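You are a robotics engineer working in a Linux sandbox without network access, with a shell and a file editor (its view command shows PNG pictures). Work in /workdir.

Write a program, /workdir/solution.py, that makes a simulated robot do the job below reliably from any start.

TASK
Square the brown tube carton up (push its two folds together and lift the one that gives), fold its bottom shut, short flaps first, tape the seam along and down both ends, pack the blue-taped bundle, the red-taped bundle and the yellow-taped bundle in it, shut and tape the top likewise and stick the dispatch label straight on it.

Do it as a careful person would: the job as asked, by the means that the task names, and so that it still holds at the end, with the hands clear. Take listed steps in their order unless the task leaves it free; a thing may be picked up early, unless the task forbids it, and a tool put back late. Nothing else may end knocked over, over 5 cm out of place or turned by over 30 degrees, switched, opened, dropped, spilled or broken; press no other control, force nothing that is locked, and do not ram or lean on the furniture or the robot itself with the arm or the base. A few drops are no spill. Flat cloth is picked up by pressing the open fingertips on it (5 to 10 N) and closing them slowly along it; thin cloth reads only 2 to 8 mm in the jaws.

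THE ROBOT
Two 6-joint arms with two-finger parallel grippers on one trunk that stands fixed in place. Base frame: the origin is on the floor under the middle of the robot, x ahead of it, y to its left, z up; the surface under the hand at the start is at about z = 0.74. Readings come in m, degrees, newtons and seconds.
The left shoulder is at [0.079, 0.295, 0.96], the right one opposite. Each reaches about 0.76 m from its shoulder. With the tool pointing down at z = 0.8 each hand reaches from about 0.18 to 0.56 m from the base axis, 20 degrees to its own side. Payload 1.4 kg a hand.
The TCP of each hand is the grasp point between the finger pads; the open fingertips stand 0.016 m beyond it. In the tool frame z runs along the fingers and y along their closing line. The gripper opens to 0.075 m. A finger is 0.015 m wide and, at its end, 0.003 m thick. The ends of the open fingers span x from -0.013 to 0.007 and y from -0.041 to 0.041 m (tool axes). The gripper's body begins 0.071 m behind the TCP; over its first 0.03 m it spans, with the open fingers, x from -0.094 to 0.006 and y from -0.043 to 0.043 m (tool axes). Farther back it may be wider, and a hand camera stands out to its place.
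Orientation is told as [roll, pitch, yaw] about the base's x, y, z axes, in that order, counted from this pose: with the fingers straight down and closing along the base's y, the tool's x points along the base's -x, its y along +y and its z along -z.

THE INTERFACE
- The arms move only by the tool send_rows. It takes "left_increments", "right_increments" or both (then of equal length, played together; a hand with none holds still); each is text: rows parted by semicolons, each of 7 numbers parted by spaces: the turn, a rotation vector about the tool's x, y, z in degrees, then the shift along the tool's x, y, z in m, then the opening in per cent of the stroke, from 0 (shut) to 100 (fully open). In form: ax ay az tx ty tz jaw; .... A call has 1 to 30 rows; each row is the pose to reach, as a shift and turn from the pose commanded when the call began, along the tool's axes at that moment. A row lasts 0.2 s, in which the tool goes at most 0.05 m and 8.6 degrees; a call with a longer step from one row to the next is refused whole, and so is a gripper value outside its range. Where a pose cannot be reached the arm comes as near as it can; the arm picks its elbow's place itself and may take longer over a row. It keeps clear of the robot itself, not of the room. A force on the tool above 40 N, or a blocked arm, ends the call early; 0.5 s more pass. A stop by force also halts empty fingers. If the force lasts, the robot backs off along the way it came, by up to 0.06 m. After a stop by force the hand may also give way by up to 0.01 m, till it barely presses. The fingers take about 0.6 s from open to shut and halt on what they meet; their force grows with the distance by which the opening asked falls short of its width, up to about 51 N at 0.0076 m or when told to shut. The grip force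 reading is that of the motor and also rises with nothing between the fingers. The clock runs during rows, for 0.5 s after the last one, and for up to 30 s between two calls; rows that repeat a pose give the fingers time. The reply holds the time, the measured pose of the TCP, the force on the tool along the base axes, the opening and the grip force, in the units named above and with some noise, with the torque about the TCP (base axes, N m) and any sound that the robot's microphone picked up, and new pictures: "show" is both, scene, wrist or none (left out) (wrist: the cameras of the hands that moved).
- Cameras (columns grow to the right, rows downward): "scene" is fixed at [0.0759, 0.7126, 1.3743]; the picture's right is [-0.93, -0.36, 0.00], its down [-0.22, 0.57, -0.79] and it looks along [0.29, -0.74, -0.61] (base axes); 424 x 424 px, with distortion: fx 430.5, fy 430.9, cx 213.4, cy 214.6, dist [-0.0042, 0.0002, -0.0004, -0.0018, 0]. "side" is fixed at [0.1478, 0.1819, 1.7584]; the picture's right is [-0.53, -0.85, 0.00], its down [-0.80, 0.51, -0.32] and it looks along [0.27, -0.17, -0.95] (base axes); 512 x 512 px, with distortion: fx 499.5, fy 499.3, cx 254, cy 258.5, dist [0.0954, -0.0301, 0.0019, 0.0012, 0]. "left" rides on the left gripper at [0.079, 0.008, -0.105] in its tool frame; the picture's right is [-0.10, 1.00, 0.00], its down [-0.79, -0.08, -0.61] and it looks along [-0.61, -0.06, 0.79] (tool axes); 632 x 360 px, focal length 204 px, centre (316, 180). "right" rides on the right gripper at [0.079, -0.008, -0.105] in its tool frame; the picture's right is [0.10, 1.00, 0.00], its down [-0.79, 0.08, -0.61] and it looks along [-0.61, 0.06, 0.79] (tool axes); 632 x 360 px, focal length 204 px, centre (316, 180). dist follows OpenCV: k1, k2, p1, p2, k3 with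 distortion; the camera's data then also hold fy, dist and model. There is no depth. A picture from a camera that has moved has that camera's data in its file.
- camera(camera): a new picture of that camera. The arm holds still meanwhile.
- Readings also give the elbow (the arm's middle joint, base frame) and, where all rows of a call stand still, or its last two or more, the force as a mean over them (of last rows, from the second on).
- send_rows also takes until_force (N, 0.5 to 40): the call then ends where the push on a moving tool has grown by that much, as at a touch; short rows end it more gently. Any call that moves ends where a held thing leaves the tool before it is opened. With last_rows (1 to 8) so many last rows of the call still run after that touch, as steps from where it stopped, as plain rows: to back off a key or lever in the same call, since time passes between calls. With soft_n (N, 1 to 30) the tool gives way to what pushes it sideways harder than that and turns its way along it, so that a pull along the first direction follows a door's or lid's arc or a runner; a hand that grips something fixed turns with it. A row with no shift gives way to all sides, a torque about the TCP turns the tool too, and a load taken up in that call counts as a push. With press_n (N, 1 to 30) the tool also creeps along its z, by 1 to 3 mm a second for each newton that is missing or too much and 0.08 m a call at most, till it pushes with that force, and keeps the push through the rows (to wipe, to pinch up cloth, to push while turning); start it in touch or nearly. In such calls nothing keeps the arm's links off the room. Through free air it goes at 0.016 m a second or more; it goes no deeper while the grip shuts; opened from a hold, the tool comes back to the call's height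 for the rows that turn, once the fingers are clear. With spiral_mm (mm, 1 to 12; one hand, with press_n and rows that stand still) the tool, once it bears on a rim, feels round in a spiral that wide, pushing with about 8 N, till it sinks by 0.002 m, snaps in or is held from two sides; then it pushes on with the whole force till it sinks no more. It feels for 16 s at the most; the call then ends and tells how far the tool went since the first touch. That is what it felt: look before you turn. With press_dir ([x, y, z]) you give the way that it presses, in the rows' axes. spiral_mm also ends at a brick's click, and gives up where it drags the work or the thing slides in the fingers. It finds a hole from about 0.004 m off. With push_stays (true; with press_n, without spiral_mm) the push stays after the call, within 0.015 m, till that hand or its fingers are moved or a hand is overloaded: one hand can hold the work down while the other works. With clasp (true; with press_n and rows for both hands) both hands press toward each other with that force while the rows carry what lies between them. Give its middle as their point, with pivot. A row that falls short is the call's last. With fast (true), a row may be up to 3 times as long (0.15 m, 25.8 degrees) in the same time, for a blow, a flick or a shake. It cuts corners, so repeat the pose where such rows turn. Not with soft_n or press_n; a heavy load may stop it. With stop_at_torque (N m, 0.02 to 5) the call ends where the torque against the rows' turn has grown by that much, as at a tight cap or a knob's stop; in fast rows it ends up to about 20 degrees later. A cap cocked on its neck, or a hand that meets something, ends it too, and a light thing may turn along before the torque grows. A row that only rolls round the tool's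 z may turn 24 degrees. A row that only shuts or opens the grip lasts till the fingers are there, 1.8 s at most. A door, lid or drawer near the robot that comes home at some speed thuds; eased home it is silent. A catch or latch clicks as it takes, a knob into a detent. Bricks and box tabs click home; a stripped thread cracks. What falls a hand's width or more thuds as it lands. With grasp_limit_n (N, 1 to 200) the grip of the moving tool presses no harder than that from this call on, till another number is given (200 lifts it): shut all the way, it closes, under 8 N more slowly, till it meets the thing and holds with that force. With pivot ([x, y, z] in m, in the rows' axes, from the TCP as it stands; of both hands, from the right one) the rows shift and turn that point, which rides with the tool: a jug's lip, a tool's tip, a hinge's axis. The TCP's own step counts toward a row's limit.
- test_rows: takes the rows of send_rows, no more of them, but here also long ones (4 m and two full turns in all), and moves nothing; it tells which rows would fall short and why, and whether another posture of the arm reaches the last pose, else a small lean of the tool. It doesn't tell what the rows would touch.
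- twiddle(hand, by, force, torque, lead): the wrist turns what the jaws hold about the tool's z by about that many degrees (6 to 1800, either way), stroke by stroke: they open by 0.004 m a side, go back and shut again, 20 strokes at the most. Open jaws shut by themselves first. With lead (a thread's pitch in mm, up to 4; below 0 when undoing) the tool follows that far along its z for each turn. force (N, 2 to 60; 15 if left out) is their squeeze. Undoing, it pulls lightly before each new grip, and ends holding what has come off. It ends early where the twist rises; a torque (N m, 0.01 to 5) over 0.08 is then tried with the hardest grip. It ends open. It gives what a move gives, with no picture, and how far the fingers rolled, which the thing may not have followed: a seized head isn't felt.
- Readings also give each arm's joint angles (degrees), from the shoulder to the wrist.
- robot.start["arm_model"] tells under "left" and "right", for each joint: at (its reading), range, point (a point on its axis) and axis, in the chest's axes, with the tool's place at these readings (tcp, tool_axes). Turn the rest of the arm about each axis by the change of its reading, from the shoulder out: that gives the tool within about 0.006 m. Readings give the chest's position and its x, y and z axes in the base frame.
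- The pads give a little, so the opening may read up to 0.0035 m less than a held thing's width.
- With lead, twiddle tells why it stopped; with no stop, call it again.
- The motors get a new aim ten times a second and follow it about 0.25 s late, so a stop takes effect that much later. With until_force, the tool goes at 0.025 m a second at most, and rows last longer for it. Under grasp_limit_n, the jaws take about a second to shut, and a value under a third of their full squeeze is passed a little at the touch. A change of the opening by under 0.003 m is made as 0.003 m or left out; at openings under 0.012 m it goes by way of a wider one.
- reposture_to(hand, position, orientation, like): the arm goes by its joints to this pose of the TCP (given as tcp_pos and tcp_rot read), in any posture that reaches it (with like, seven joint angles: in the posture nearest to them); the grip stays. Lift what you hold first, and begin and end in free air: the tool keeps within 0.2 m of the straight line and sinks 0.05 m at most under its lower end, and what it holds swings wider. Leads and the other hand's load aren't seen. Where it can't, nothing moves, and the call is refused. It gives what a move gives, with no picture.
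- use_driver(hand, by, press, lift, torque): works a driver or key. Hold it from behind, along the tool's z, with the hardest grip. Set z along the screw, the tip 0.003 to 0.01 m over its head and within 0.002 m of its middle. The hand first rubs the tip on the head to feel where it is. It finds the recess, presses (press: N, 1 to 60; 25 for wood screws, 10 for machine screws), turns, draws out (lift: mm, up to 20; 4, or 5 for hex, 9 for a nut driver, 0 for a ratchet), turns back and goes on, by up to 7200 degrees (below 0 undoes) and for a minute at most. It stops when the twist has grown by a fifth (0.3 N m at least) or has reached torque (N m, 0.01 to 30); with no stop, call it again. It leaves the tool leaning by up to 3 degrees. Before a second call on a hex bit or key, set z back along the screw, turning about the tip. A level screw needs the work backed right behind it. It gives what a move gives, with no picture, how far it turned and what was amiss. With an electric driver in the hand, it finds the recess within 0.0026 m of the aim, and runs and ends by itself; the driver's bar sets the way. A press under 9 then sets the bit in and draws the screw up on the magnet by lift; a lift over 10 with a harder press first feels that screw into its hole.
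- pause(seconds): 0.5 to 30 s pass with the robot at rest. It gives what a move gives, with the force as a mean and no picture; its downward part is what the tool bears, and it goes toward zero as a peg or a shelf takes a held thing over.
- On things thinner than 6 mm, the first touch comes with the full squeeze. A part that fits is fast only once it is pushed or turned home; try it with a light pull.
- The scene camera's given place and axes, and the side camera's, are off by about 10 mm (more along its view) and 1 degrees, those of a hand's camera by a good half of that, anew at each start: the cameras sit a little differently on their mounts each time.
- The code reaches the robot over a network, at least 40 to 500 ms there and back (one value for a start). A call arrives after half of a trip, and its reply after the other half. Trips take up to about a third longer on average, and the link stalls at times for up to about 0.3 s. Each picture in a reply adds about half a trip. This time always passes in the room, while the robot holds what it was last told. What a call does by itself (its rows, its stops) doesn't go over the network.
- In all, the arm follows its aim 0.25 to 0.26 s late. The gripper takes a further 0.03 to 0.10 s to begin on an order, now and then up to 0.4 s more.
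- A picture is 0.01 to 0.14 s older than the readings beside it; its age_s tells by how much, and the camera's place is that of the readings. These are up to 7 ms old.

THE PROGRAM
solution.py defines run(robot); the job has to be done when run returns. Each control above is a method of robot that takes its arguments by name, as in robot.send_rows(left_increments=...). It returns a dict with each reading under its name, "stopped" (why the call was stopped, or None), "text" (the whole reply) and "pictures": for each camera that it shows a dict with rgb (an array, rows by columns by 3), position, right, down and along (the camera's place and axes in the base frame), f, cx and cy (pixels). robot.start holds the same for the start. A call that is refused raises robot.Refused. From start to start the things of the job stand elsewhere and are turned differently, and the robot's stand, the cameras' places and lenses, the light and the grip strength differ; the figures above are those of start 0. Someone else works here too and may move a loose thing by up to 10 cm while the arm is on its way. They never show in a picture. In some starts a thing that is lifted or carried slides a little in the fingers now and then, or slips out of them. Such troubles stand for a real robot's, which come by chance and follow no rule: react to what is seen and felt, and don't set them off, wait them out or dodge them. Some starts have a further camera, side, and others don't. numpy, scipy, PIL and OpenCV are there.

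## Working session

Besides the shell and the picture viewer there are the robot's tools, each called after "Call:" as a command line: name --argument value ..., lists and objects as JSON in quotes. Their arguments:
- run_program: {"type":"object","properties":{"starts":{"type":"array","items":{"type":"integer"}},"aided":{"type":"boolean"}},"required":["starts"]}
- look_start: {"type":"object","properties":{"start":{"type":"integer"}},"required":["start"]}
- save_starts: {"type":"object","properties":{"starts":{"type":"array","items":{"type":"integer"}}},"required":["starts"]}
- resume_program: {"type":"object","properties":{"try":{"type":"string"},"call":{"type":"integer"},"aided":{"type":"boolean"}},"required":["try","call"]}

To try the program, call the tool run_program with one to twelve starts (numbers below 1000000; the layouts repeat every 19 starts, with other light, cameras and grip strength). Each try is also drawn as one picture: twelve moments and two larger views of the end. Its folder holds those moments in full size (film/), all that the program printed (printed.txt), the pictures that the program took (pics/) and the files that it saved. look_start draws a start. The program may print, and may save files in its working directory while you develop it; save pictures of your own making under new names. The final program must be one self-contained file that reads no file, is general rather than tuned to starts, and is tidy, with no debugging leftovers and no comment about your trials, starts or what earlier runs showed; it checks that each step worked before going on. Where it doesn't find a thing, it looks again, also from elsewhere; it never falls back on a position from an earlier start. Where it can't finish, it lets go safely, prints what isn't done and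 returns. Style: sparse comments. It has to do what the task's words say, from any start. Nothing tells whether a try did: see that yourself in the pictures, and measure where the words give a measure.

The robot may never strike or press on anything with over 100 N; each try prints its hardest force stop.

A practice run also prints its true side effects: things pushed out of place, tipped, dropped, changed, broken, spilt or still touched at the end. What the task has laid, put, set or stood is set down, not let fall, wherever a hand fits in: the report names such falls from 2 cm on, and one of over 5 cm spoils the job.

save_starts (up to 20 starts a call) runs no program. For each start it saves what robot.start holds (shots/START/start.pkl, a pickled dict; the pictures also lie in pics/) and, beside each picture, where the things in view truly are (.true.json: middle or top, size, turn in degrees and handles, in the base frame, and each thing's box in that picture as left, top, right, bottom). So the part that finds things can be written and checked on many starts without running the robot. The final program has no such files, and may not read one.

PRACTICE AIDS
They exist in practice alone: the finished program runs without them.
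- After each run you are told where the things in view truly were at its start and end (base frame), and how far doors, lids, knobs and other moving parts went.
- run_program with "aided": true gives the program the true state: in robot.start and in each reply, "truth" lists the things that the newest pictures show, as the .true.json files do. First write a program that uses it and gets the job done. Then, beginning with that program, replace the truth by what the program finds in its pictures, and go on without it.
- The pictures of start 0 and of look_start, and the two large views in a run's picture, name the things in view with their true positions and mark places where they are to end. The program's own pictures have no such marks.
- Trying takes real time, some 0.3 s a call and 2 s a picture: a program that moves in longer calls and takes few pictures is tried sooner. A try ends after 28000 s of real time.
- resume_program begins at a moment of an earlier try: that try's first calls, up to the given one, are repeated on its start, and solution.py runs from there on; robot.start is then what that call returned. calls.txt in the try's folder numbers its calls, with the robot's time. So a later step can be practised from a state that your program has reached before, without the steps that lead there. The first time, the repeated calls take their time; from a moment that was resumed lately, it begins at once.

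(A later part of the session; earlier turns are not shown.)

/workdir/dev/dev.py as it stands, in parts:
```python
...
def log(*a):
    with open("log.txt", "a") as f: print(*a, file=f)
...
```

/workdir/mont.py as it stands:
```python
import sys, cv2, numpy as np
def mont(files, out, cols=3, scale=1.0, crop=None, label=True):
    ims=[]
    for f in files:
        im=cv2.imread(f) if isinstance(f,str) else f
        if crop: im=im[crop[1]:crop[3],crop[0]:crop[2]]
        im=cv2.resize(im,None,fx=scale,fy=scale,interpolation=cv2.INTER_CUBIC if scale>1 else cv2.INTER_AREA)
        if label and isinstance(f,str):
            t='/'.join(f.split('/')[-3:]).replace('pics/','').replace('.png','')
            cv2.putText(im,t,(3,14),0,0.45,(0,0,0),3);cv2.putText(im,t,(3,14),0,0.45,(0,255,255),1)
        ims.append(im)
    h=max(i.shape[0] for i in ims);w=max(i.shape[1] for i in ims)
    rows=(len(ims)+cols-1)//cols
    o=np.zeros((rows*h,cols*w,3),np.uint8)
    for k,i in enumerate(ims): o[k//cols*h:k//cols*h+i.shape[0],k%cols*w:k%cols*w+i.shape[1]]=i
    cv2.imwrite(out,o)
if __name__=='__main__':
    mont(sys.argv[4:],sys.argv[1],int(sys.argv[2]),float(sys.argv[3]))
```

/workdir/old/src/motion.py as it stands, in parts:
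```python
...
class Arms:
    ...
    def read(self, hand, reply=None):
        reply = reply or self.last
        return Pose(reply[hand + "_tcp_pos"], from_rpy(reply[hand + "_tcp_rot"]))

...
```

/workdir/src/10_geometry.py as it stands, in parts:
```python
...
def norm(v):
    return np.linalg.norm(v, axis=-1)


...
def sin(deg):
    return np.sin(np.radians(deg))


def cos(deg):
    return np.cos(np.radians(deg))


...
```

```bash
cd /workdir && ./rg 123_start2 275 400 200 | head -c 9000; ls runs/123_start2/*.png runs/123_start2/*.jpg | head -60 | xargs -n1 basename | tr '\n' ' '
```

```text
 275 inspect True C(0.455 -0.088 152.3) c90 f[87 27 86 30] share [0.9] n 481 true(0.406 -0.166 0.871 -28.0)
 275 taped False 
 275 plan hauling 29 [lean=85.2 along=0.0932] 0.2s
 275 plan hauling -30 [lean=10 along=0.03] 0.2s
 275 plan hauling 29 [lean=84.6 along=0.0931] 0.2s
 275 plan hauling -155 [lean=10 along=0.0499] 0.2s
 275 plan taping 29 [lean=-3.39 astride_at=0.0609 astride_swing=-1.31 astride_lean=48.3 aside_at=0.00561 aside_swing=24.9 aside_lean=45.9] 1.1s
 275 plan flattening 24 [along=0.0225 left_swing=18 right_swing=-0.0517 left_lean=52.1 right_lean=46.3] 0.3s
 275 FLATTEN t=486
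 275 plan flattening 24 [along=0.0225 left_swing=18 right_swing=-0.0517 left_lean=52.1 right_lean=46.3] 0.3s
 276 L[346 25 981.1] f[-1.4 0.5 0.2] w0.0 
 282 inspect True C(0.454 -0.088 152.6) c90 f[87 26 86 31] share [0.81] n 477 true(0.406 -0.166 0.871 -28.0)
 284 L[466 -15 985.2] f[-0.7 1. 0.8] w0.0 R[401 -143 986.6] f[-1.4 -1.3 2.2] w0.0 bb46 fb46 lb87 rb87
 288 inspect True C(0.455 -0.089 152.0) c91 f[87 51 85 47] share [0.79] n 475 true(0.407 -0.166 0.871 -28.0)
 288 taped False 
 288 plan hauling 27 [lean=88.8 along=0.0984] 0.2s
 288 plan hauling -36 [lean=10 along=0.03] 0.2s
 288 plan hauling 27 [lean=88.6 along=0.1] 0.2s
 288 plan hauling -207 [lean=10 along=0.03] 0.2s
 288 plan taping 31 [lean=-2.03 astride_at=0.0617 astride_swing=-1.48 astride_lean=48.2 aside_at=0.00161 aside_swing=25.9 aside_lean=47.3] 1.1s
 288 plan flattening 37 [along=0.00845 left_swing=22.7 right_swing=16.9 left_lean=51.3 right_lean=48.8] 0.3s
 288 TAPE t=510
 288 plan taping 31 [lean=-2.03 astride_at=0.0617 astride_swing=-1.48 astride_lean=48.2 aside_at=0.00161 aside_swing=25.9 aside_lean=47.3] 1.2s
 288 plan wielding -13 [lean=-2.03] 0.0s
 288 spot (0.338 -0.564 38.6) 55 6.6s
 288 TURN_GUN (0.338 -0.564 38.6) t=510
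 288 plan turning 55 [along=-0.062 lean=10] 0.2s
 290 R[401 -143 988.7] f[-0.6 -0.4 1.1] w52.2 
 294 check tape gun True (0.411 -0.594 5.6) true(0.393 -0.598 0.769 5.0)
 295 R[355 -617 757.2] f[-0. -0.1 -0.9] w52.2 
 296 R[356 -615 747.5] f[-0. -0.1 -1.] w52.2 
 297 R[354 -616 746.8] f[0.1 -0.1 -0.7] w21.8 
 298 R[306 -615 747.4] f[-0.1 0.3 0.1] w21.8 gun(324 -572 769 37)
 299 R[305 -615 747.3] f[-0.1 0.4 0.8] w21.8 
 300 R[303 -615 748.1] f[0. 0.9 3.7] w21.8 
 301 R[305 -613 747.2] f[0.3 0.1 -0.2] w21.8 
 302 R[304 -613 747.5] f[0.4 -0.1 -0.7] w52.8 
 303 R[304 -613 806.7] f[0.2 0.1 1.] w52.8 
 306 check tape gun True (0.339 -0.565 37.9) true(0.322 -0.571 0.769 37.0)
 306 plan wielding 60 [lean=-2.03] 0.0s
 310 check tape gun True (0.338 -0.566 37.7) true(0.322 -0.571 0.769 37.0)
 311 R[299 -617 756.3] f[0.3 0. -1.] w52.8 
 312 R[300 -618 747.7] f[0.6 -0. -1.9] w52.8 
 313 R[300 -617 746.0] f[0.3 -0.1 -1.] w21.8 
 314 R[301 -621 774.2] f[-0.5 0.1 -0.] w21.8 gun(324 -575 796 37)
 317 grip tape gun [0.1 0.1 -4.7 -0.5 -1. 0.3] share 0.81 n 230 est [0.34 -0.569 0.8] true(0.324 -0.575 0.796 37.0) tilt 1
 317 LAY_TAPE -2.0281258213757987 t=559
 317 plan taping 30 [lean=-2.03 astride_at=0.0609 astride_swing=-1.01 astride_lean=48.6 aside_at=0.00277 aside_swing=25 aside_lean=48.1] 0.5s
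 320 L[273 403 985.0] f[-0.2 -0.1 0.8] w74.9 gun(613 -174 1080 -9)
 325 inspect True C(0.460 -0.082 152.8) c89 f[87 50 84 50] share [0.61] n 320 true(0.407 -0.166 0.871 -28.0)
 329 grip tape gun [0.9 -0.6 1.4 -0.8 -4. 0.5] share 0.50 n 221 est [0.62 -0.175 1.078] true(0.613 -0.174 1.080 -9.0) tilt 95
 330 L[407 -54 984.8] f[0.9 -0.6 -0.9] w74.9 
 331 L[398 -50 952.5] f[0.6 0.2 -4.8] w74.9 bb56 fb61
 332 L[397 -47 937.4] f[-0.1 0.6 -6.6] w56.0 bb74 fb78 lb89 rb89
 333 L[395 -45 927.6] f[1. -0.5 -9.9] w42.9 bb85 fb87
 334 L[396 -44 923.2] f[2.8 -1.8 -12.2] w33.9 bb90 fb90
 335 L[405 -54 922.6] f[-0.4 0.2 -10.7] w25.9 
 336 L[405 -55 922.2] f[-0.1 0. -11.3] w25.9 
 337 L[405 -54 920.8] f[0.1 0.1 -14.4] w25.9 
 338 true [-137 -11 -12] h77 n[0 1] | est [-120 3 -15] h78 | f[5. -0.2 0.7] car(399 -161 871 -27)
 339 true [-131 -18 7] h74 n[0 -1] | est [-134 -3 4] h75 | f[0.7 -1. -1.4] 
 340 L[393 -49 921.7] f[-1.4 0.8 -11.2] w25.9 
 342 true [-22 -11 13] h70 n[0 1] | est [-24 4 9] h71 | f[0.3 -0.5 -7.3] 
 343 L[394 -44 970.9] f[-1.5 0.8 1.7] w25.9 fb53
 344 L[483 2 961.3] f[-0.6 0.8 0.8] w0.0 
 347 inspect False C(0.447 -0.075 152.8) c89 f[90 90 90 90] share [0.56] n 226 true(0.399 -0.161 0.871 -27.0)
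 349 true [103 -12 13] h35 n[1 1] | est [98 6 10] h35 | f[-1. -1.2 -7.9] 
 350 L[453 -57 927.7] f[0.5 -1.1 -1.5] w0.0 
 351 L[457 -56 920.9] f[-0.4 -0.1 -11.6] w0.0 
 352 L[457 -57 919.3] f[-0.4 -0.1 -16.8] w0.0 
 353 true [134 -14 -4] h28 n[2 -1] | est [125 4 -6] h28 | f[-5.7 -0.3 -1.4] 
 354 true [134 -15 -49] h28 n[2 0] | est [125 4 -50] h28 | f[-4.5 0.5 -0.4] 
 355 true [135 -16 -49] h43 n[2 -1] | est [126 2 -51] h43 | f[-4.4 -0. -1.] 
 356 true [136 -17 -49] h50 n[1 -1] | est [127 1 -51] h50 | f[-4.9 -0.9 -1.8] 
 357 true [138 -18 -46] h57 n[1 -1] | est [129 -2 -49] h57 | f[-4.2 0.6 -0.2] bt2 ft-1
 358 true [142 -22 -43] h63 n[0 -2] | est [131 -7 -46] h62 | f[-4.4 0.6 -0.6] 
 359 true [177 -20 -41] h56 n[0 -1] | est [173 -2 -44] h57 | f[0.1 0.6 -0.2] 
 360 L[452 -56 973.7] f[0. 0.5 -0.] w0.0 car(395 -166 871 -26) bb52 bt1
 365 R[300 -621 750.6] f[0.6 0.3 -2.5] w21.8 gun(322 -575 778 37) car(426 -248 742 26) fb45 ft1 lb87 rb87
 366 R[298 -619 743.9] f[1.4 0.5 -2.] w21.8 gun(319 -574 772 37)
 367 R[298 -618 741.0] f[1. 0.3 -1.] w52.8 gun(319 -575 769 38)
 368 R[297 -618 801.0] f[0.4 0.2 1.6] w52.8 
 371 check tape gun True (0.335 -0.571 37.9) true(0.319 -0.575 0.769 38.0)
 374 inspect False C(0.447 -0.075 152.8) c89 f[90 90 90 90] share [0.05] n 21 true(0.426 -0.248 0.742 26.0)
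 392 TROUBLE in locate: the carton cannot be made out
 392 FREE_HANDS t=739
film.png o_0054.jpg o_0061.jpg o_0070.jpg o_0074.jpg o_0082.jpg o_0090.jpg o_0098.jpg o_0103.jpg o_0111.jpg o_0124.jpg o_0132.jpg o_0140.jpg o_0147.jpg o_0163.jpg o_0170.jpg o_0182.jpg o_0187.jpg o_0196.jpg o_0201.jpg o_0207.jpg o_0213.jpg o_0219.jpg o_0226.jpg o_0239.jpg o_0245.jpg o_0256.jpg o_0261.jpg o_0269.jpg o_0275.jpg o_0282.jpg o_0288.jpg o_0294.jpg o_0306.jpg o_0310.jpg o_0317.jpg o_0325.jpg o_0329.jpg o_0347.jpg o_0371.jpg o_0374.jpg 
```

```bash
cd /workdir && grep -n "heard" runs/123_start2/log.txt | cut -c1-200 | head; sed -n '336,368p' runs/123_start2/calls.txt | cut -c1-200; python3 mont.py v/m.png 2 1.0 runs/123_start2/o_0325.jpg runs/123_start2/o_0347.jpg
```

```text
336 591.1 s send_rows
337 592.3 s send_rows
338 599.1 s send_rows
339 600.9 s send_rows
340 601.8 s send_rows
341 608.6 s send_rows
342 610.5 s send_rows
343 613.1 s send_rows
344 616.1 s send_rows
345 616.4 s camera
346 616.7 s camera
347 617.1 s camera
348 624.1 s send_rows
349 625.6 s send_rows
350 627.6 s send_rows
351 629.4 s send_rows
352 630.7 s send_rows
353 637.5 s send_rows
354 639.7 s send_rows
355 642.2 s send_rows
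356 644.0 s send_rows
357 645.6 s send_rows
358 647.1 s send_rows
359 651.1 s send_rows
360 653.0 s send_rows
361 656.8 s send_rows
362 664.3 s send_rows
363 671.0 s send_rows
364 672.2 s send_rows
365 673.5 s send_rows
366 674.9 s send_rows
367 676.1 s send_rows
368 677.6 s send_rows
```

```bash
cd /workdir && cat src/60_looking.py
```

```text
# ---------------------------------------------------------------- looking

REST = {"left": Pose((0.27, 0.4, 1.0), aim(15, 10)), "right": Pose((0.27, -0.4, 1.0), aim(-15, 10))}
LOW_DOWN = Box(Pose(), (-1, -1, 0), (2, 1, 0.86))
NEAR_ZONE = [LOW_DOWN, Box(Pose(), (0.49, -1, 0), (2, 1, 2)), Box(Pose(), (-1, 0.5, 0), (2, 1, 2)), Box(Pose(), (-1, -1, 0), (2, -0.56, 2))]
OFFSET_SPREAD = vec(1, 1, 1, 3, 3, 3)
MOUNT_SPREAD, STAND_SPREAD = vec(0.004, 0.004, 0.004, 0.6, 0.6, 0.6), vec(0.008, 0.008, 0.015, 1, 1, 1)


class Eyes(Arms):
    def __init__(self, robot):
        super().__init__(robot)
        self.cameras = list(robot.start["pictures"])
        self.fixed = [camera for camera in self.cameras if camera not in HANDS]
        self.fix = {camera: np.zeros(6) for camera in self.cameras}
        self.gain = {camera: np.ones(3) for camera in self.cameras}
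        self.first_views = [self.view(camera, picture) for camera, picture in robot.start["pictures"].items()]
        self.mount = {view.camera: view.mount for view in self.first_views}
        self.at = {}

    def view(self, camera, picture):
        view = View(camera, picture, {hand: self.reading(hand) for hand in HANDS}, {hand: self.width(hand) for hand in HANDS})
        return self.develop(view)

    def develop(self, view):
        balls, solids = [], []
        view.pose = view.given @ nudge(self.fix[view.camera])
        for hand in HANDS:
            q = self.true_joints(hand, view.readings[hand])
            arm = Stance(hand, q, 100 * view.widths[hand] / STROKE, self.held[hand])
            balls.append(np.column_stack([arm.centres, arm.radii])[GRIPPER if hand == view.camera else 0:])
            if hand == view.camera:
                view.pose = tool_at(hand, q) @ view.mount @ nudge(self.fix[hand])
                solids = [view.pose @ (view.mount.inv() @ solid) for solid in gripper_solids(view.widths[hand])]
        view.develop(self.gain[view.camera], np.vstack(balls), TRUNK, solids)
        return view

    def shoot(self, *cameras):
        views = []
        for camera in cameras:
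            reply = self.robot.camera(camera=camera)
            self.reply = {**self.reply, **reply}
            views.append(self.view(camera, reply["pictures"][camera]))
        return views

    def eye_pose(self, hand, target, bearing, slope, distance, roll, above=17.0):
        """The tool's pose from which its camera sees the target clear of the fingers."""
        R = aim(bearing, 90 - slope, roll + 90) @ rx(-above)
        return Pose(target, R).along(0, distance * sin(above), -distance * cos(above)) @ self.mount[hand].inv()

    def reach(self, hand, pose):
        try:
            self.go(hand, pose)
        except Trouble:
            return False
        return True

    def peer(self, hand, target, bearing=None, slope=(35, 60, 89), distance=(0.2, 0.27, 0.5), avoid=()):
        """Takes the hand where its camera sees the target well."""
        here, other = self.aimed_joints(hand), self.stance(OTHER[hand])
        ahead = heading(target - ROOT[hand])

        def score(c):
            arm = self.stance(hand, self.eye_pose(hand, target, c.bearing, c.slope, c.distance, c.roll), self.jaw[hand], self.held[hand])
            room = np.minimum(self.ease(arm, beside=other, avoid=[TABLE_TOP, *self.boxes.get("carton", ()), *avoid]), 45)
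            return [room - 0.004 * norm((arm.q - here) * SWEEP)]

        c = search(score, 35, bearing=bearing or (ahead - 120, ahead, ahead + 120, 1), slope=slope, distance=distance, roll=(-180, 0, 180, 0))
        return c.ease > 6 and self.reach(hand, self.eye_pose(hand, target, c.bearing, c.slope, c.distance, c.roll))

    def note(self, thing, values):
        self.at[thing.name] = spot(*values[:3])
        self.boxes[thing.name] = thing.boxes(self.at[thing.name])

    def spy(self, thing, views, near=None):
        """The thing's place on the table as these views show it, or None."""
        allowed = True if near is None else norm((PLAN - near)[..., :2]) < 0.16
        for box in self.boxes.get(GUN.name, ()) if thing is not GUN else ():
            allowed = allowed & (box.distance(PLAN + UP * (TABLE + 0.02)) > 0.09)
        values, score = find(views, thing.probes, thing.yaws, allowed)
        fit = adjust(lambda v: thing.shapes(spot(*v)), values, (0.02, 0.02, 6), views, (8, 4, 3))
        if score > thing.least * (0.6 if fit.share > 0.65 and fit.matched > 60 else 1):
            return fit.values if fit.matched > 12 else values
        return None

    def sweep(self):
        """Views of the table all round, from close to the robot."""
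        for bearing in (0, 40, -40):
            for hand in HANDS:
                target = ROOT[hand] * vec(1, 0.7, 0) + vec(0.45 * cos(bearing), 0.45 * sin(bearing), TABLE)
                if self.peer(hand, target, slope=(35, 50, 80), distance=(0.3, 0.45, 0.6), avoid=NEAR_ZONE):
                    yield self.shoot(hand, *self.fixed)

    # ------------------------------------------------------------ calibration

    def telling_poses(self, hand, target, count):
        """Postures that look at the target and differ enough to tell each joint's offset from the camera's own."""
        rng = np.random.default_rng(2)
        draws = rng.uniform((-180, 40, 0.22, -180), (180, 88, 0.5, 180), (12000, 4))
        arm = self.stance(hand, self.eye_pose(hand, target, *draws.T), self.jaw[hand])
        q = arm.q[self.ease(arm, beside=self.stance(OTHER[hand]), avoid=NEAR_ZONE) > 15]
        tool, points, axes = forward(hand, q)
        eye = tool @ self.mount[hand]
        shifts = np.radians(np.cross(axes, eye.p[:, None] - points)) @ eye.R / 0.002
        effects = np.concatenate([shifts, axes @ eye.R / 0.4], -1) * OFFSET_SPREAD[:, None]
        effects = np.concatenate([effects, np.tile(np.diag(MOUNT_SPREAD / vec(*[0.002] * 3, *[0.4] * 3)), (len(q), 1, 1))], 1)
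        known, chosen = np.eye(12), []
        for _ in range(min(count, len(q))):
            best = np.linalg.slogdet(known + effects @ flip(effects))[1].argmax()
            known = known + effects[best] @ effects[best].T
            chosen.append(q[best])
        here = self.aimed_joints(hand)
        while chosen:
            here = chosen.pop(np.argmin([norm((q - here) * SWEEP) for q in chosen]))
            yield tool_at(hand, here)

    def tune(self, views, things, reaches):
        """Fits the joints' offsets, the cameras' places and the things' places to the views, all at once."""
        places = np.ravel([(*self.at[thing.name].p[:2], self.at[thing.name].yaw) for thing in things])
        begun = np.concatenate([*self.offset.values(), *self.fix.values(), places])
        spread = np.concatenate([OFFSET_SPREAD] * 2 + [MOUNT_SPREAD if camera in HANDS else STAND_SPREAD for camera in self.cameras]
                                + [(0.03, 0.03, 6)] * len(things))
        count = 12 + 6 * len(self.cameras)
        joints = [self.true_joints(v.camera, v.readings[v.camera]) - self.offset[v.camera] if v.mount else None for v in views]

        def cameras(values):
            parts = values[:count].reshape(-1, 6)
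            offset, fix = dict(zip(HANDS, parts)), {camera: nudge(part) for camera, part in zip(self.cameras, parts[2:])}
            return [(tool_at(v.camera, q + offset[v.camera]) @ v.mount if v.mount else v.given) @ fix[v.camera] for v, q in zip(views, joints)]

        def model(values):
            return [shape for thing, place in zip(things, values[count:].reshape(-1, 3)) for shape in thing.shapes(spot(*place))]

        fit = adjust(model, begun, spread, views, reaches, cameras, usual=np.append(np.zeros(count), places))
        parts = fit.values[:count].reshape(-1, 6)
        self.offset, self.fix = dict(zip(HANDS, parts)), dict(zip(self.cameras, parts[2:]))
        for thing, place in zip(things, fit.values[count:].reshape(-1, 3)):
            self.note(thing, place)
        for view in views:
            self.develop(view)
        return fit

    def balance(self, views):
        """Scales each camera's colours so that the carton has its usual colour."""
        points = self.at["carton"] @ vec(*np.meshgrid(np.linspace(-0.08, 0.24, 9), np.linspace(-0.09, 0.09, 6)), 0.009)
        for camera in self.cameras:
            colours = np.vstack([np.zeros((0, 3))] + [pick(v.raw, v.project(points))[v.sees(points)] for v in views if v.camera == camera])
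            if len(colours) > 15:
                self.gain[camera] = CARD_COLOUR / np.median(colours, 0)
        for view in views:
            self.develop(view)

    def calibrate(self):
        """The flat carton serves as the target: its outline from many postures tells where the hands truly are."""
        views, sweep = self.first_views, self.sweep()
        for _ in range(4):
            place, score = find(views, FLAT.probes, FLAT.yaws)
            while score < 0.3:
                views = next(sweep, None)
                if views is None:
                    raise Trouble("the carton is nowhere to be seen")
                place, score = find(views, FLAT.probes, FLAT.yaws)
            self.note(FLAT, place)
            views = []
            for hand in HANDS:
                self.go(OTHER[hand], REST[OTHER[hand]])
                views += self.shoot(*self.fixed)
                for pose in self.telling_poses(hand, self.at["carton"] @ vec(0.08, 0, 0), 9):
                    if self.reach(hand, pose):
                        views += self.shoot(hand)
            views += self.shoot(*self.fixed)
            self.note(FLAT, find(views, FLAT.probes, FLAT.yaws)[0])
            self.tune(views, [FLAT], (32, 20, 10))
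            self.balance(views)
            fit = self.tune(views, [FLAT], (10, 5, 3))
            if (fit.shares > 0.5).mean() > 0.85:
                return views
            views = views[-6:]
        raise Trouble("the cameras' pictures of the carton do not agree")

    def map_table(self, views):
        """The table reaches as far as the colour round the carton does, and a green bench may go on from it.

        Walls may stand along the table's remote sides."""
        hue = lambda r, g, b, s: vec(r - b, 2 * g - r - b) / s[..., None]
        cells = PLAN + UP * TABLE
        away = self.boxes["carton"][0].distance(cells.reshape(-1, 3)).reshape(PLAN.shape[:2])
        near = cells[(away > 0.015) & (away < 0.05)][None]
        colours = np.vstack([pick(v.rgb, v.project(near))[v.sees(near)] for v in views])
        usual = np.median(hue(*colours.T, colours.sum(1) + 30), 0)
        alike = evidence(views, lambda *rgbs: (0.045 - norm(hue(*rgbs) - usual)) / 0.015, cells) > 0.3
        parts = cv2.connectedComponents(cv2.morphologyEx(np.uint8(alike | (away < 0.02)), cv2.MORPH_OPEN, np.ones((4, 4))))[1]
        top = cells[parts == parts.flat[away.argmin()]]
        yaws = np.arange(-45, 45, 0.5) + wrap(self.at["carton"].yaw + 90)
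        bounds = np.array([np.percentile(top @ rz(yaw), (0.1, 99.9), axis=0) for yaw in yaws])
        best = np.prod(np.diff(bounds, axis=1)[:, 0, :2], 1).argmin()
        self.table = Box(Pose(R=rz(yaws[best])), bounds[best, 0] - UP, bounds[best, 1] + UP)
        surface = (self.table.distance(cells) < 0.01) | (evidence(views, "green", cells) > 0.3)
        surface = cv2.morphologyEx(np.uint8(surface), cv2.MORPH_CLOSE, np.ones((4, 4)))
        self.footing = CELL * (cv2.distanceTransform(surface, cv2.DIST_L2, 3) - cv2.distanceTransform(1 - surface, cv2.DIST_L2, 3))
        self.boxes["walls"] = []
        for k in range(4):
            side = self.table.pose.turned(rz(90 * k)).along(self.table.half[k % 2])
            if max((side.inv() @ root)[0] for root in ROOT.values()) < -0.25:
                self.boxes["walls"].append(Box(side, (-0.02, -2, -1), (1, 2, 1)))

    def survey(self):
        self.boxes["near zone"] = NEAR_ZONE
        views, sweep = self.calibrate(), self.sweep()
        things = [GUN, *BUNDLES, LABEL, LEAFLET]
        while True:
            for thing in things:
                place = None if thing.name in self.at else self.spy(thing, views)
                if place is not None:
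                    self.note(thing, place)
            missing = [thing.name for thing in things if thing.name not in self.at]
            more = next(sweep, None) if missing else None
            if more is None:
                break
            views += more
        if set(missing) - {"leaflet"}:
            raise Trouble("not found: " + ", ".join(missing))
        self.tune(views, [FLAT, GUN, LABEL], (5, 3))
        self.go("left", REST["left"])
        self.map_table(views + self.shoot("left"))
        del self.boxes["near zone"]
```

```bash
cd /workdir && cat > tp.py <<'E'
import sys,glob,re
for d in sorted(sum([glob.glob('runs/%s*'%a) for a in sys.argv[1:]],[])):
    try: L=open(d+'/log.txt').read().split('\n')
    except: continue
    out=[];heard={}
    for l in L:
        m=re.match(r' *<(\d+) .*heard: (.*)',l)
        if m: heard[int(m[1])]=''.join(w[0] for w in re.findall(r'\w+',m[2]))
    prev=0
    for l in L:
        if 'LAY_TAPE' in l: out.append('\n  @'+l.split()[0]); prev=int(l.split()[0])
        m=re.match(r' *(\d+) +true \[ *(\S+) +(\S+) +(\S+) *\] h(\d+).*\| f\[ *(\S+) +(\S+) +(\S+) *\]',l)
        if m:
            n=int(m[1]); h=''.join(heard.get(k,'') for k in range(max(prev+1,n-1),n+1)); prev=n
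            out.append('(%s,%s,%s %.0f %s)'%(m[2],m[3],m[4],max(abs(float(m[6])),abs(float(m[8]))),h))
    if out: print(d[5:],' '.join(out))
E
python3 tp.py 123 122 12[01] | cut -c1-330
```

```text
122_start4 
  @366 (-157,1,-37 0 ) (-137,0,-48 1 ) (-137,0,-48 4 r) (-137,2,-34 4 r) (-136,1,-11 4 r) (-131,-4,8 1 ) (-127,0,27 1 ) (-102,1,16 1 ) (-100,2,14 5 r) (-94,2,14 8 ) (-54,1,13 7 r) (-16,3,13 7 r) (2,2,13 8 r) (23,2,13 8 r) (46,3,14 8 r) (66,0,13 8 r) (88,-1,14 9 r) (103,-1,13 8 r) (114,-5,22 6 ) (124,-8,21 1 ) (148,-14,11 1 ) (13
123_start0 
  @563 (-136,-4,-3 7 rr) (-133,-11,5 1 r) (-18,-3,13 8 rrrr) (107,7,13 8 rrrrr) (134,15,-10 5 r) (135,14,-54 4 r) (136,12,-56 4 ) (137,8,-56 2 s) (185,1,-47 1 ) 
  @894 
  @945 
  @996 
  @1047 
  @1098 
  @1149 
  @1200 
  @1251
123_start10 
  @821 (-137,4,-6 6 rr) (-137,2,0 2 ) (-26,3,14 9 rrrr) (94,1,15 6 rrrrrr) (134,2,-11 6 rr) (135,1,-55 7 r) (134,-1,-55 5 ) (136,0,-55 5 s) (177,-4,-50 1 ) 
  @1178 (-132,11,-7 6 rr) (-127,2,4 1 ) (-32,13,10 6 r) (106,0,11 6 rrrrr) (113,0,17 4 ) (113,0,17 4 ) (115,16,47 1 ) (-327,-28,17 3 ) (-324,-3,-29 2 ) (-316,17,-58 2 ) (-317,25,-1 0 ) (-308,25,-28 2 ) (-311,37,-53 2 ) (-314,51,-57 3 ) (-313,45,-64 2 )
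123_start11 
  @548 (-137,-3,-2 5 rr) (-133,-5,8 1 ) (-21,2,14 7 rrrr) (95,-2,13 8 rrrrr) (129,-4,-6 5 rr) (130,-4,-50 5 r) (131,-5,-51 4 ) (131,-7,-49 4 s) (171,-10,-42 1 )
123_start13 
  @309 
  @335 (-137,-1,-6 6 rr) (-136,-1,3 1 ) (-21,0,13 7 rrr) (97,1,13 9 rrrr) (134,-1,-9 7 rr) (135,-3,-53 6 r) (135,-3,-55 5 ) (136,-2,-54 5 s) (173,-6,-47 1 ) 
  @623 (-137,-8,-6 6 rr) (-130,-15,4 2 ) (-21,-3,10 6 rrr) (101,-4,10 5 rrrrrrr) (133,-2,-10 6 r) (135,-3,-54 7 rsr) (136,-4,-56 6 ) (135,-5,-54 5 s) (177,-9,-46 0 ) 
  @773 (-135,-7,-9 6 rsrr) (-129,-17,5 2 ) (-23,-4,11 5 rrr) (101,-7,10 5 rrrrrrr) (133,-4,-9 9 r) (135,-4,-55 8 rsr) (134,-4,-56 7 ) (135,-5,-54 6 s) (178,-9,-48 0 ) 
  @924 (-137,-9,-6 7 rsrr) (-128,-16,6 2 r) (-19,-4,10 7 rrr) (102,-6,9 5 rrrrrr) (133,-4,-8 8 r) (134,-4,-54 9 rsr) (133,-4,-54 6 ) (133,-5,-53 6 s) (178,-10,-47 1 ) 
  @1001 (-139,-7,-7 7 rsrr) (-129,-16,5 2 r) (-22,-3,10 7 rrr) (99,-5,11 7 rrrrrr) (133,-2,-9 8 r) (134,-3,-55 8 rsr) (132,-4,-56 7 ) (133,-4,-55 7 s) (178,-9,-47 0 ) 
  @1153 (-137,-8,-9 7 rr) (-130,-16,6 2 ) (-21,-4,10 8 rrr) (98,-6,10 4 rrrrrr) (132,-4,-9 8 r) (133,-4,-54 9 rsr) (133,-4,-55 7 ) (134,-4,-55 6 s) (176,-12,-47 0 )
123_start17 
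  @344 
  @395 
  @446 (-136,-4,-4 6 rr) (-126,-10,11 2 r) (-20,-1,13 7 rrrr) (101,3,14 8 rrrrrr) (135,-1,-11 6 r) (134,-1,-54 7 r) (134,-1,-57 6 ) (135,-4,-54 5 s) (176,-4,-49 1 ) 
  @733 (-134,-4,-1 5 rrr) (-117,-13,10 3 ) (-16,4,11 7 rrrr) (106,5,11 6 rrrrr) (135,6,-5 5 r) (135,7,-52 5 rsr) (136,4,-53 4 ) (135,2,-51 5 s) (185,-7,-44 1 ) 
  @814 
  @863 (-135,-20,10 5 rrr) (-116,-21,11 3 ) (-18,-4,11 6 rrrr) (121,15,-34 1 rrrrr) (111,18,-2 3 ) (110,18,-46 4 ) (110,12,-47 2 ) (109,8,-47 3 s) (183,-13,-44 0 ) 
  @944 (-161,-17,9 6 rrr) (-130,-20,11 3 ) (-39,-2,11 6 rrrr) (101,10,-26 2 rrrr) (98,14,-3 4 r) (99,13,-48 5 rsr) (100,8,-50 4 ) (97,4,-49 4 s) (162,-11,-43 0 ) 
  @1025 
  @1063 (-184,-8,-12 7 ) (-182,-10,-5 2 ) (-67,-9,11 7 ) (56,-5,11 8 ) (88,-4,-13 6 ) (89,-2,-56 6 ) (88,-6,-57 5 ) (88,-8,-57 4 ) (91,-13,-53 5 ) (94,-20,-48 5 ) (142,-15,-50 1 ) 
  @1146
123_start2 
  @317 (-137,-11,-12 5 ) (-131,-18,7 1 ) (-22,-11,13 7 ) (103,-12,13 8 ) (134,-14,-4 6 ) (134,-15,-49 4 ) (135,-16,-49 4 ) (136,-17,-49 5 ) (138,-18,-46 4 ) (142,-22,-43 4 ) (177,-20,-41 0 )
123_start9 
  @295 (-138,5,-15 5 rr) (-134,3,-2 1 ) (-24,6,14 8 rrrr) (100,8,14 7 rrrrrr) (135,13,-13 5 r) (134,11,-57 6 r) (135,9,-58 5 ) (135,8,-57 4 s) (180,3,-52 2 )
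```

View /workdir/v/m.png

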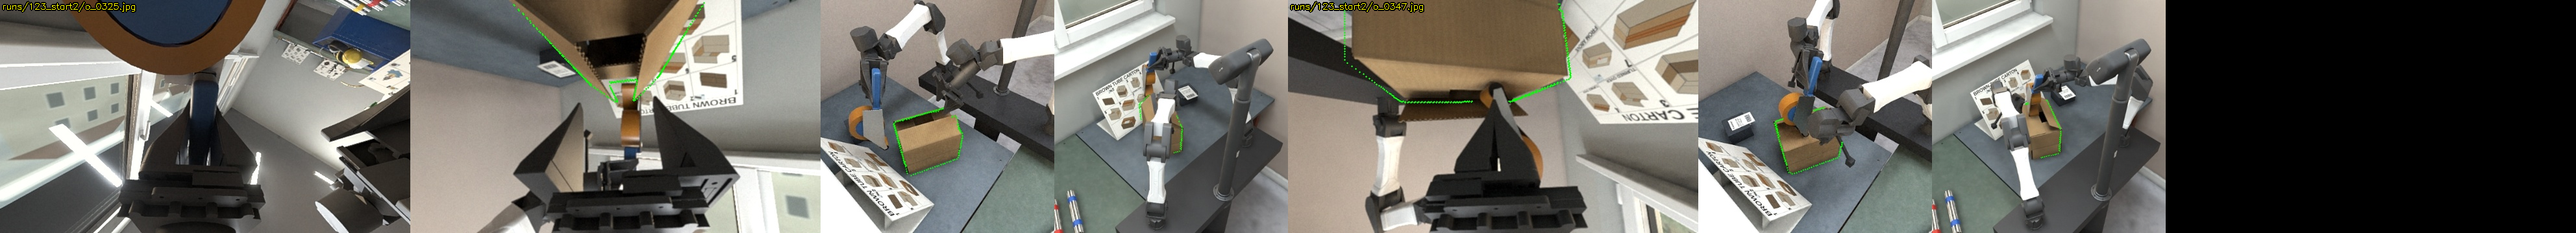

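```bash
cd /workdir && cat > er.py <<'E'
import sys,glob,re,numpy as np
for d in sorted(sum([glob.glob('runs/%s*'%a) for a in sys.argv[1:]],[])):
    try: L=open(d+'/log.txt').read().split('\n')
    except: continue
    out={}
    for l in L:
        m=re.match(r' *(\d+) +check (\w+).* True \((\S+) (\S+) (\S+)\) true\((\S+) (\S+) (\S+) (\S+)\)',l)
        if m:
            e=np.array(m.groups()[2:],float)
            if m[2]=='tape': e[3:5]+=0.0172*np.array([np.cos(np.radians(e[6])),np.sin(np.radians(e[6]))])*0
            out.setdefault(m[2][:3],[]).append(1000*(e[:2]-e[3:5]))
        m=re.match(r' *(\d+) +inspect True (\w)\((\S+) (\S+) (\S+)\) c(\d+).* true\((\S+) (\S+) (\S+) (\S+)\)',l)
        if m:
            e=np.array(m.groups()[2:],float); t=e[4:6]; a=np.radians(e[7])
            if m[2]=='C':
                n=0.0818*np.array([-np.sin(a),np.cos(a)]); t=min([t+n,t-n],key=lambda p:np.linalg.norm(p-e[:2]))
            out.setdefault(m[2],[]).append(1000*(e[:2]-t))
    print(d[5:],' '.join('%s%s±%s'%(k,np.median(v,0).round().astype(int),np.round(1.5*np.median(np.abs(v-np.median(v,0)),0)).astype(int)) for k,v in out.items()))
E
./py er.py 123; cat src/20_arm.py | head -120
```

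```text
123_start0 yel[21 -6]±[0 2] red[18 -3]±[1 2] blu[18 -4]±[0 3] L[12 -6]±[2 2] C[ 7 -8]±[2 2] tap[-6 -7]±[2 0]
123_start10 yel[-13   6]±[0 2] red[-12   5]±[0 3] blu[-12   5]±[2 0] L[-13   4]±[2 2] C[-14   0]±[2 2] tap[-11  -4]±[2 0]
123_start11 red[-18  13]±[10  0] blu[-12  12]±[2 1] L[-3 12]±[2 0] C[ 0 10]±[1 0] tap[ 7 16]±[3 0]
123_start13 yel[-8 13]±[0 0] red[-7 12]±[0 0] blu[-6 11]±[2 2] L[-4  4]±[3 3] C[0 5]±[2 2] tap[11  1]±[1 5]
123_start17 yel[0 3]±[2 0] red[3 2]±[2 1] blu[2 2]±[0 0] L[ 5 -1]±[1 2] C[ 5 -1]±[1 3] tap[0 0]±[2 2]
123_start2 yel[-8  8]±[11  3] red[-4  9]±[11  2] blu[11  7]±[0 0] L[4 6]±[6 2] C[9 5]±[2 5] tap[17  5]±[1 1]
123_start3 red[-10   6]±[1 1] blu[-9  5]±[1 1] L[-8  3]±[0 2] C[-7  0]±[1 4]
123_start9 yel[-3  1]±[2 0] red[-4  0]±[2 3] blu[-4  1]±[2 3] L[-6 -1]±[2 2] C[-6 -2]±[1 2] tap[-14  -7]±[0 1]


# ---------------------------------------------------------------- the arms' build

HANDS = ("left", "right")
OTHER = {"left": "right", "right": "left"}
ROOT = {"left": vec(0.06, 0.3, 0.96), "right": vec(0.06, -0.3, 0.96)}
UPPER, FORE, FORE_BEND = 0.264, math.hypot(0.245, 0.06), math.atan2(0.06, 0.245)
WRIST_LINK, WRIST_TO_TCP = 0.074, vec(0.044, 0, 0.1663)
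LOW, HIGH = vec(-148, -88, 2, -88, -88, -118), vec(148, 118, 175, 88, 88, 118)
DOWN = np.diag([-1.0, 1.0, -1.0])
STROKE = 0.075

# Points of the tool: the fingertips, the fingers' straight edge, the camera's front.
TIP, EDGE, LENS = vec(-0.002, 0, 0.016), vec(0.007, 0, -0.012), vec(0.085, 0, -0.103)

STIFFNESS = np.radians([80, 80, 80, 11, 10, 10])
FRICTION_LAG = vec(0.2, 0.42, 0.1, 0.15, 0.17, 0.18)
LAG_SPREAD = vec(0.25, 0.45, 0.3, 0.3, 0.3, 0.3)
MOST_BEYOND = (0.115, 21.0)
LINK_GIVE = vec(0, 0.03, 0.02, 0.42, 0.45, 0.4)


def aim(yaw, lean=0.0, roll=0.0):
    """Fingers down with the camera behind them, leant toward the heading yaw, then rolled about themselves."""
    return rz(yaw) @ ry(-lean) @ DOWN @ rz(roll)


def with_point(point, place, R):
    """The tool's pose that has one of its points at a place."""
    return Pose(place - act(R, point), R)


def forward(hand, q):
    """The tool's pose, and a point and the axis of each joint."""
    R1 = rz(q[..., 0])
    R3 = R1 @ ry(q[..., 1] + q[..., 2] - 90)
    R4 = R3 @ ry(q[..., 3])
    R = R4 @ rz(q[..., 4]) @ rx(q[..., 5]) @ ry(90)
    shoulder = ROOT[hand] + 0.02 * R1[..., 0]
    elbow = shoulder + UPPER * (R1 @ ry(q[..., 1]))[..., 2]
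    knuckle = elbow + R3 @ vec(0.245, 0, 0.06)
    wrist = knuckle + WRIST_LINK * R4[..., 0]
    points = np.stack([shoulder - 0.02 * R1[..., 0], shoulder, elbow, knuckle, wrist, wrist], -2)
    axes = np.stack([R1[..., 2], R1[..., 1], R1[..., 1], R1[..., 1], R4[..., 2], R[..., 2]], -2)
    return Pose(wrist + R @ WRIST_TO_TCP, R), points, axes


def tool_at(hand, q):
    return forward(hand, q)[0]


def solve(hand, pose):
    """The joint angles for a pose, and the reach that is left."""
    wx, wy, wz = np.moveaxis(pose.p - pose.R @ WRIST_TO_TCP - ROOT[hand], -1, 0)
    q1 = np.arctan2(wy, wx)
    c, s = np.cos(q1), np.sin(q1)
    across = [c * pose.R[..., 1, k] - s * pose.R[..., 0, k] for k in range(3)]
    pitch = np.arctan2(-pose.R[..., 2, 2], c * pose.R[..., 0, 2] + s * pose.R[..., 1, 2])
    r = np.hypot(wx, wy) - 0.02 - WRIST_LINK * np.cos(pitch)
    z = wz + WRIST_LINK * np.sin(pitch)
    d = np.hypot(r, z)
    bend = np.arccos(np.clip((d * d - UPPER ** 2 - FORE ** 2) / (2 * UPPER * FORE), -1, 0.995))
    q2 = np.arctan2(r, z) - np.arctan2(FORE * np.sin(bend), UPPER + FORE * np.cos(bend))
    q3 = bend + FORE_BEND
    q = vec(q1, q2, q3, pitch - q2 - q3 + math.pi / 2, np.arcsin(np.clip(across[2], -1, 1)), np.arctan2(across[0], across[1]))
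    return wrap(np.degrees(q)), UPPER + FORE - 0.004 - d


def levers(hand, q, point):
    """The joint torques for a unit force along each base axis at a point of the tool."""
    tool, points, axes = forward(hand, q)
    return np.cross(axes, (tool @ point)[..., None, :] - points)


def pushing(hand, pose, force, point=TIP):
    """The command under which the soft arm stands at this pose while it pushes with this force."""
    q = solve(hand, pose)[0]
    return tool_at(hand, q + act(levers(hand, q, point), force) / STIFFNESS)


def sag(hand, q):
    """How far the links bend under their own weight, which the readings do not show."""
    tool, points, axes = forward(hand, q)
    middles = (points[..., 1:5, :] + points[..., 2:, :]) / 2
    centres = np.concatenate([middles, (tool @ vec(-0.03, 0, -0.1))[..., None, :]], -2)
    weights = np.triu(np.tile(vec(13.7, 9.8, 4.5, 3.9, 8.8), (6, 1)), -1)
    arms = np.cross(axes[..., None, :], centres[..., None, :, :] - points[..., None, :])[..., 2]
    return -(arms * weights).sum(-1) * LINK_GIVE


# ---------------------------------------------------------------- room to move

FINGER = np.array([(-0.003, 0, 0.009, 0.007), (-0.008, 0.001, -0.008, 0.011), (-0.022, 0.004, -0.026, 0.014),
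                   (-0.044, 0.008, -0.045, 0.015), (-0.010, 0.008, -0.050, 0.015), (-0.080, 0.013, -0.058, 0.012)])
HAND = np.array([(x, y, -0.086, 0.016) for x in (-0.079, -0.044, -0.009) for y in (-0.034, 0.034)]
                + [(-0.044, 0, -0.125, 0.034), (0.04, 0, -0.122, 0.01), (0.087, 0, -0.113, 0.019)])
WRIST = np.array([(0.074, 0, 0, 0.036), (0.08, 0, 0.03, 0.03), (0.071, 0, 0.065, 0.037)])
FOREARM = np.array([(0.248, 0, 0.057, 0.05), (0.2, 0, 0.062, 0.043), (0.15, 0, 0.066, 0.037), (0.1, 0, 0.06, 0.038), (0.032, 0, 0.054, 0.066)])
UPPER_ARM = np.array([(0, 0, 0.26, 0.047), (0, 0, 0.18, 0.058), (0, 0, 0.1, 0.055), (0, 0, 0.03, 0.06)])
FINGERS, GRIPPER = 2 * len(FINGER), 2 * len(FINGER) + len(HAND)
NOTHING = np.zeros((0, 4))
ARM_GAP = 0.008
SWEEP = vec(7, 7, 6, 4.5, 3.5, 2)
TABLE_TOP = Box(Pose(), (-1, -2, TABLE - 1), (2, 2, TABLE))
TRUNK = [Box(Pose(), (-0.06, -0.41, 0.775), (0.18, 0.41, 0.835)), Box(Pose(), (-0.082, -0.035, 0.8), (-0.012, 0.035, 1.8))] + [
    Box(Pose(root), (-0.057, -0.057, -0.13), (0.057, 0.057, 0.048)) for root in ROOT.values()]


class Stance:
    """An arm at some joint angles, as balls that fill its fingers, its hand, what it holds and its links."""

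    def __init__(self, hand, q, jaw=0.0, held=NOTHING, reach=1.0):
        self.hand, self.q, self.reach = hand, q, reach
        tool, points, _ = forward(hand, q)
        finger, base = FINGER + vec(0, jaw * STROKE / 200, 0, 0), rz(q[..., 0])
        links = [(tool.p, tool.R, np.vstack([finger, finger * vec(1, -1, 1, 1), HAND, held])),
                 (points[..., 3, :], base @ ry(q[..., 1:4].sum(-1) - 90), WRIST),
                 (points[..., 2, :], base @ ry(q[..., 1:3].sum(-1) - 90), FOREARM), (points[..., 1, :], base @ ry(q[..., 1]), UPPER_ARM)]
        centres = np.concatenate([p[..., None, :] + balls[:, :3] @ flip(R) for p, R, balls in links], -2)
```

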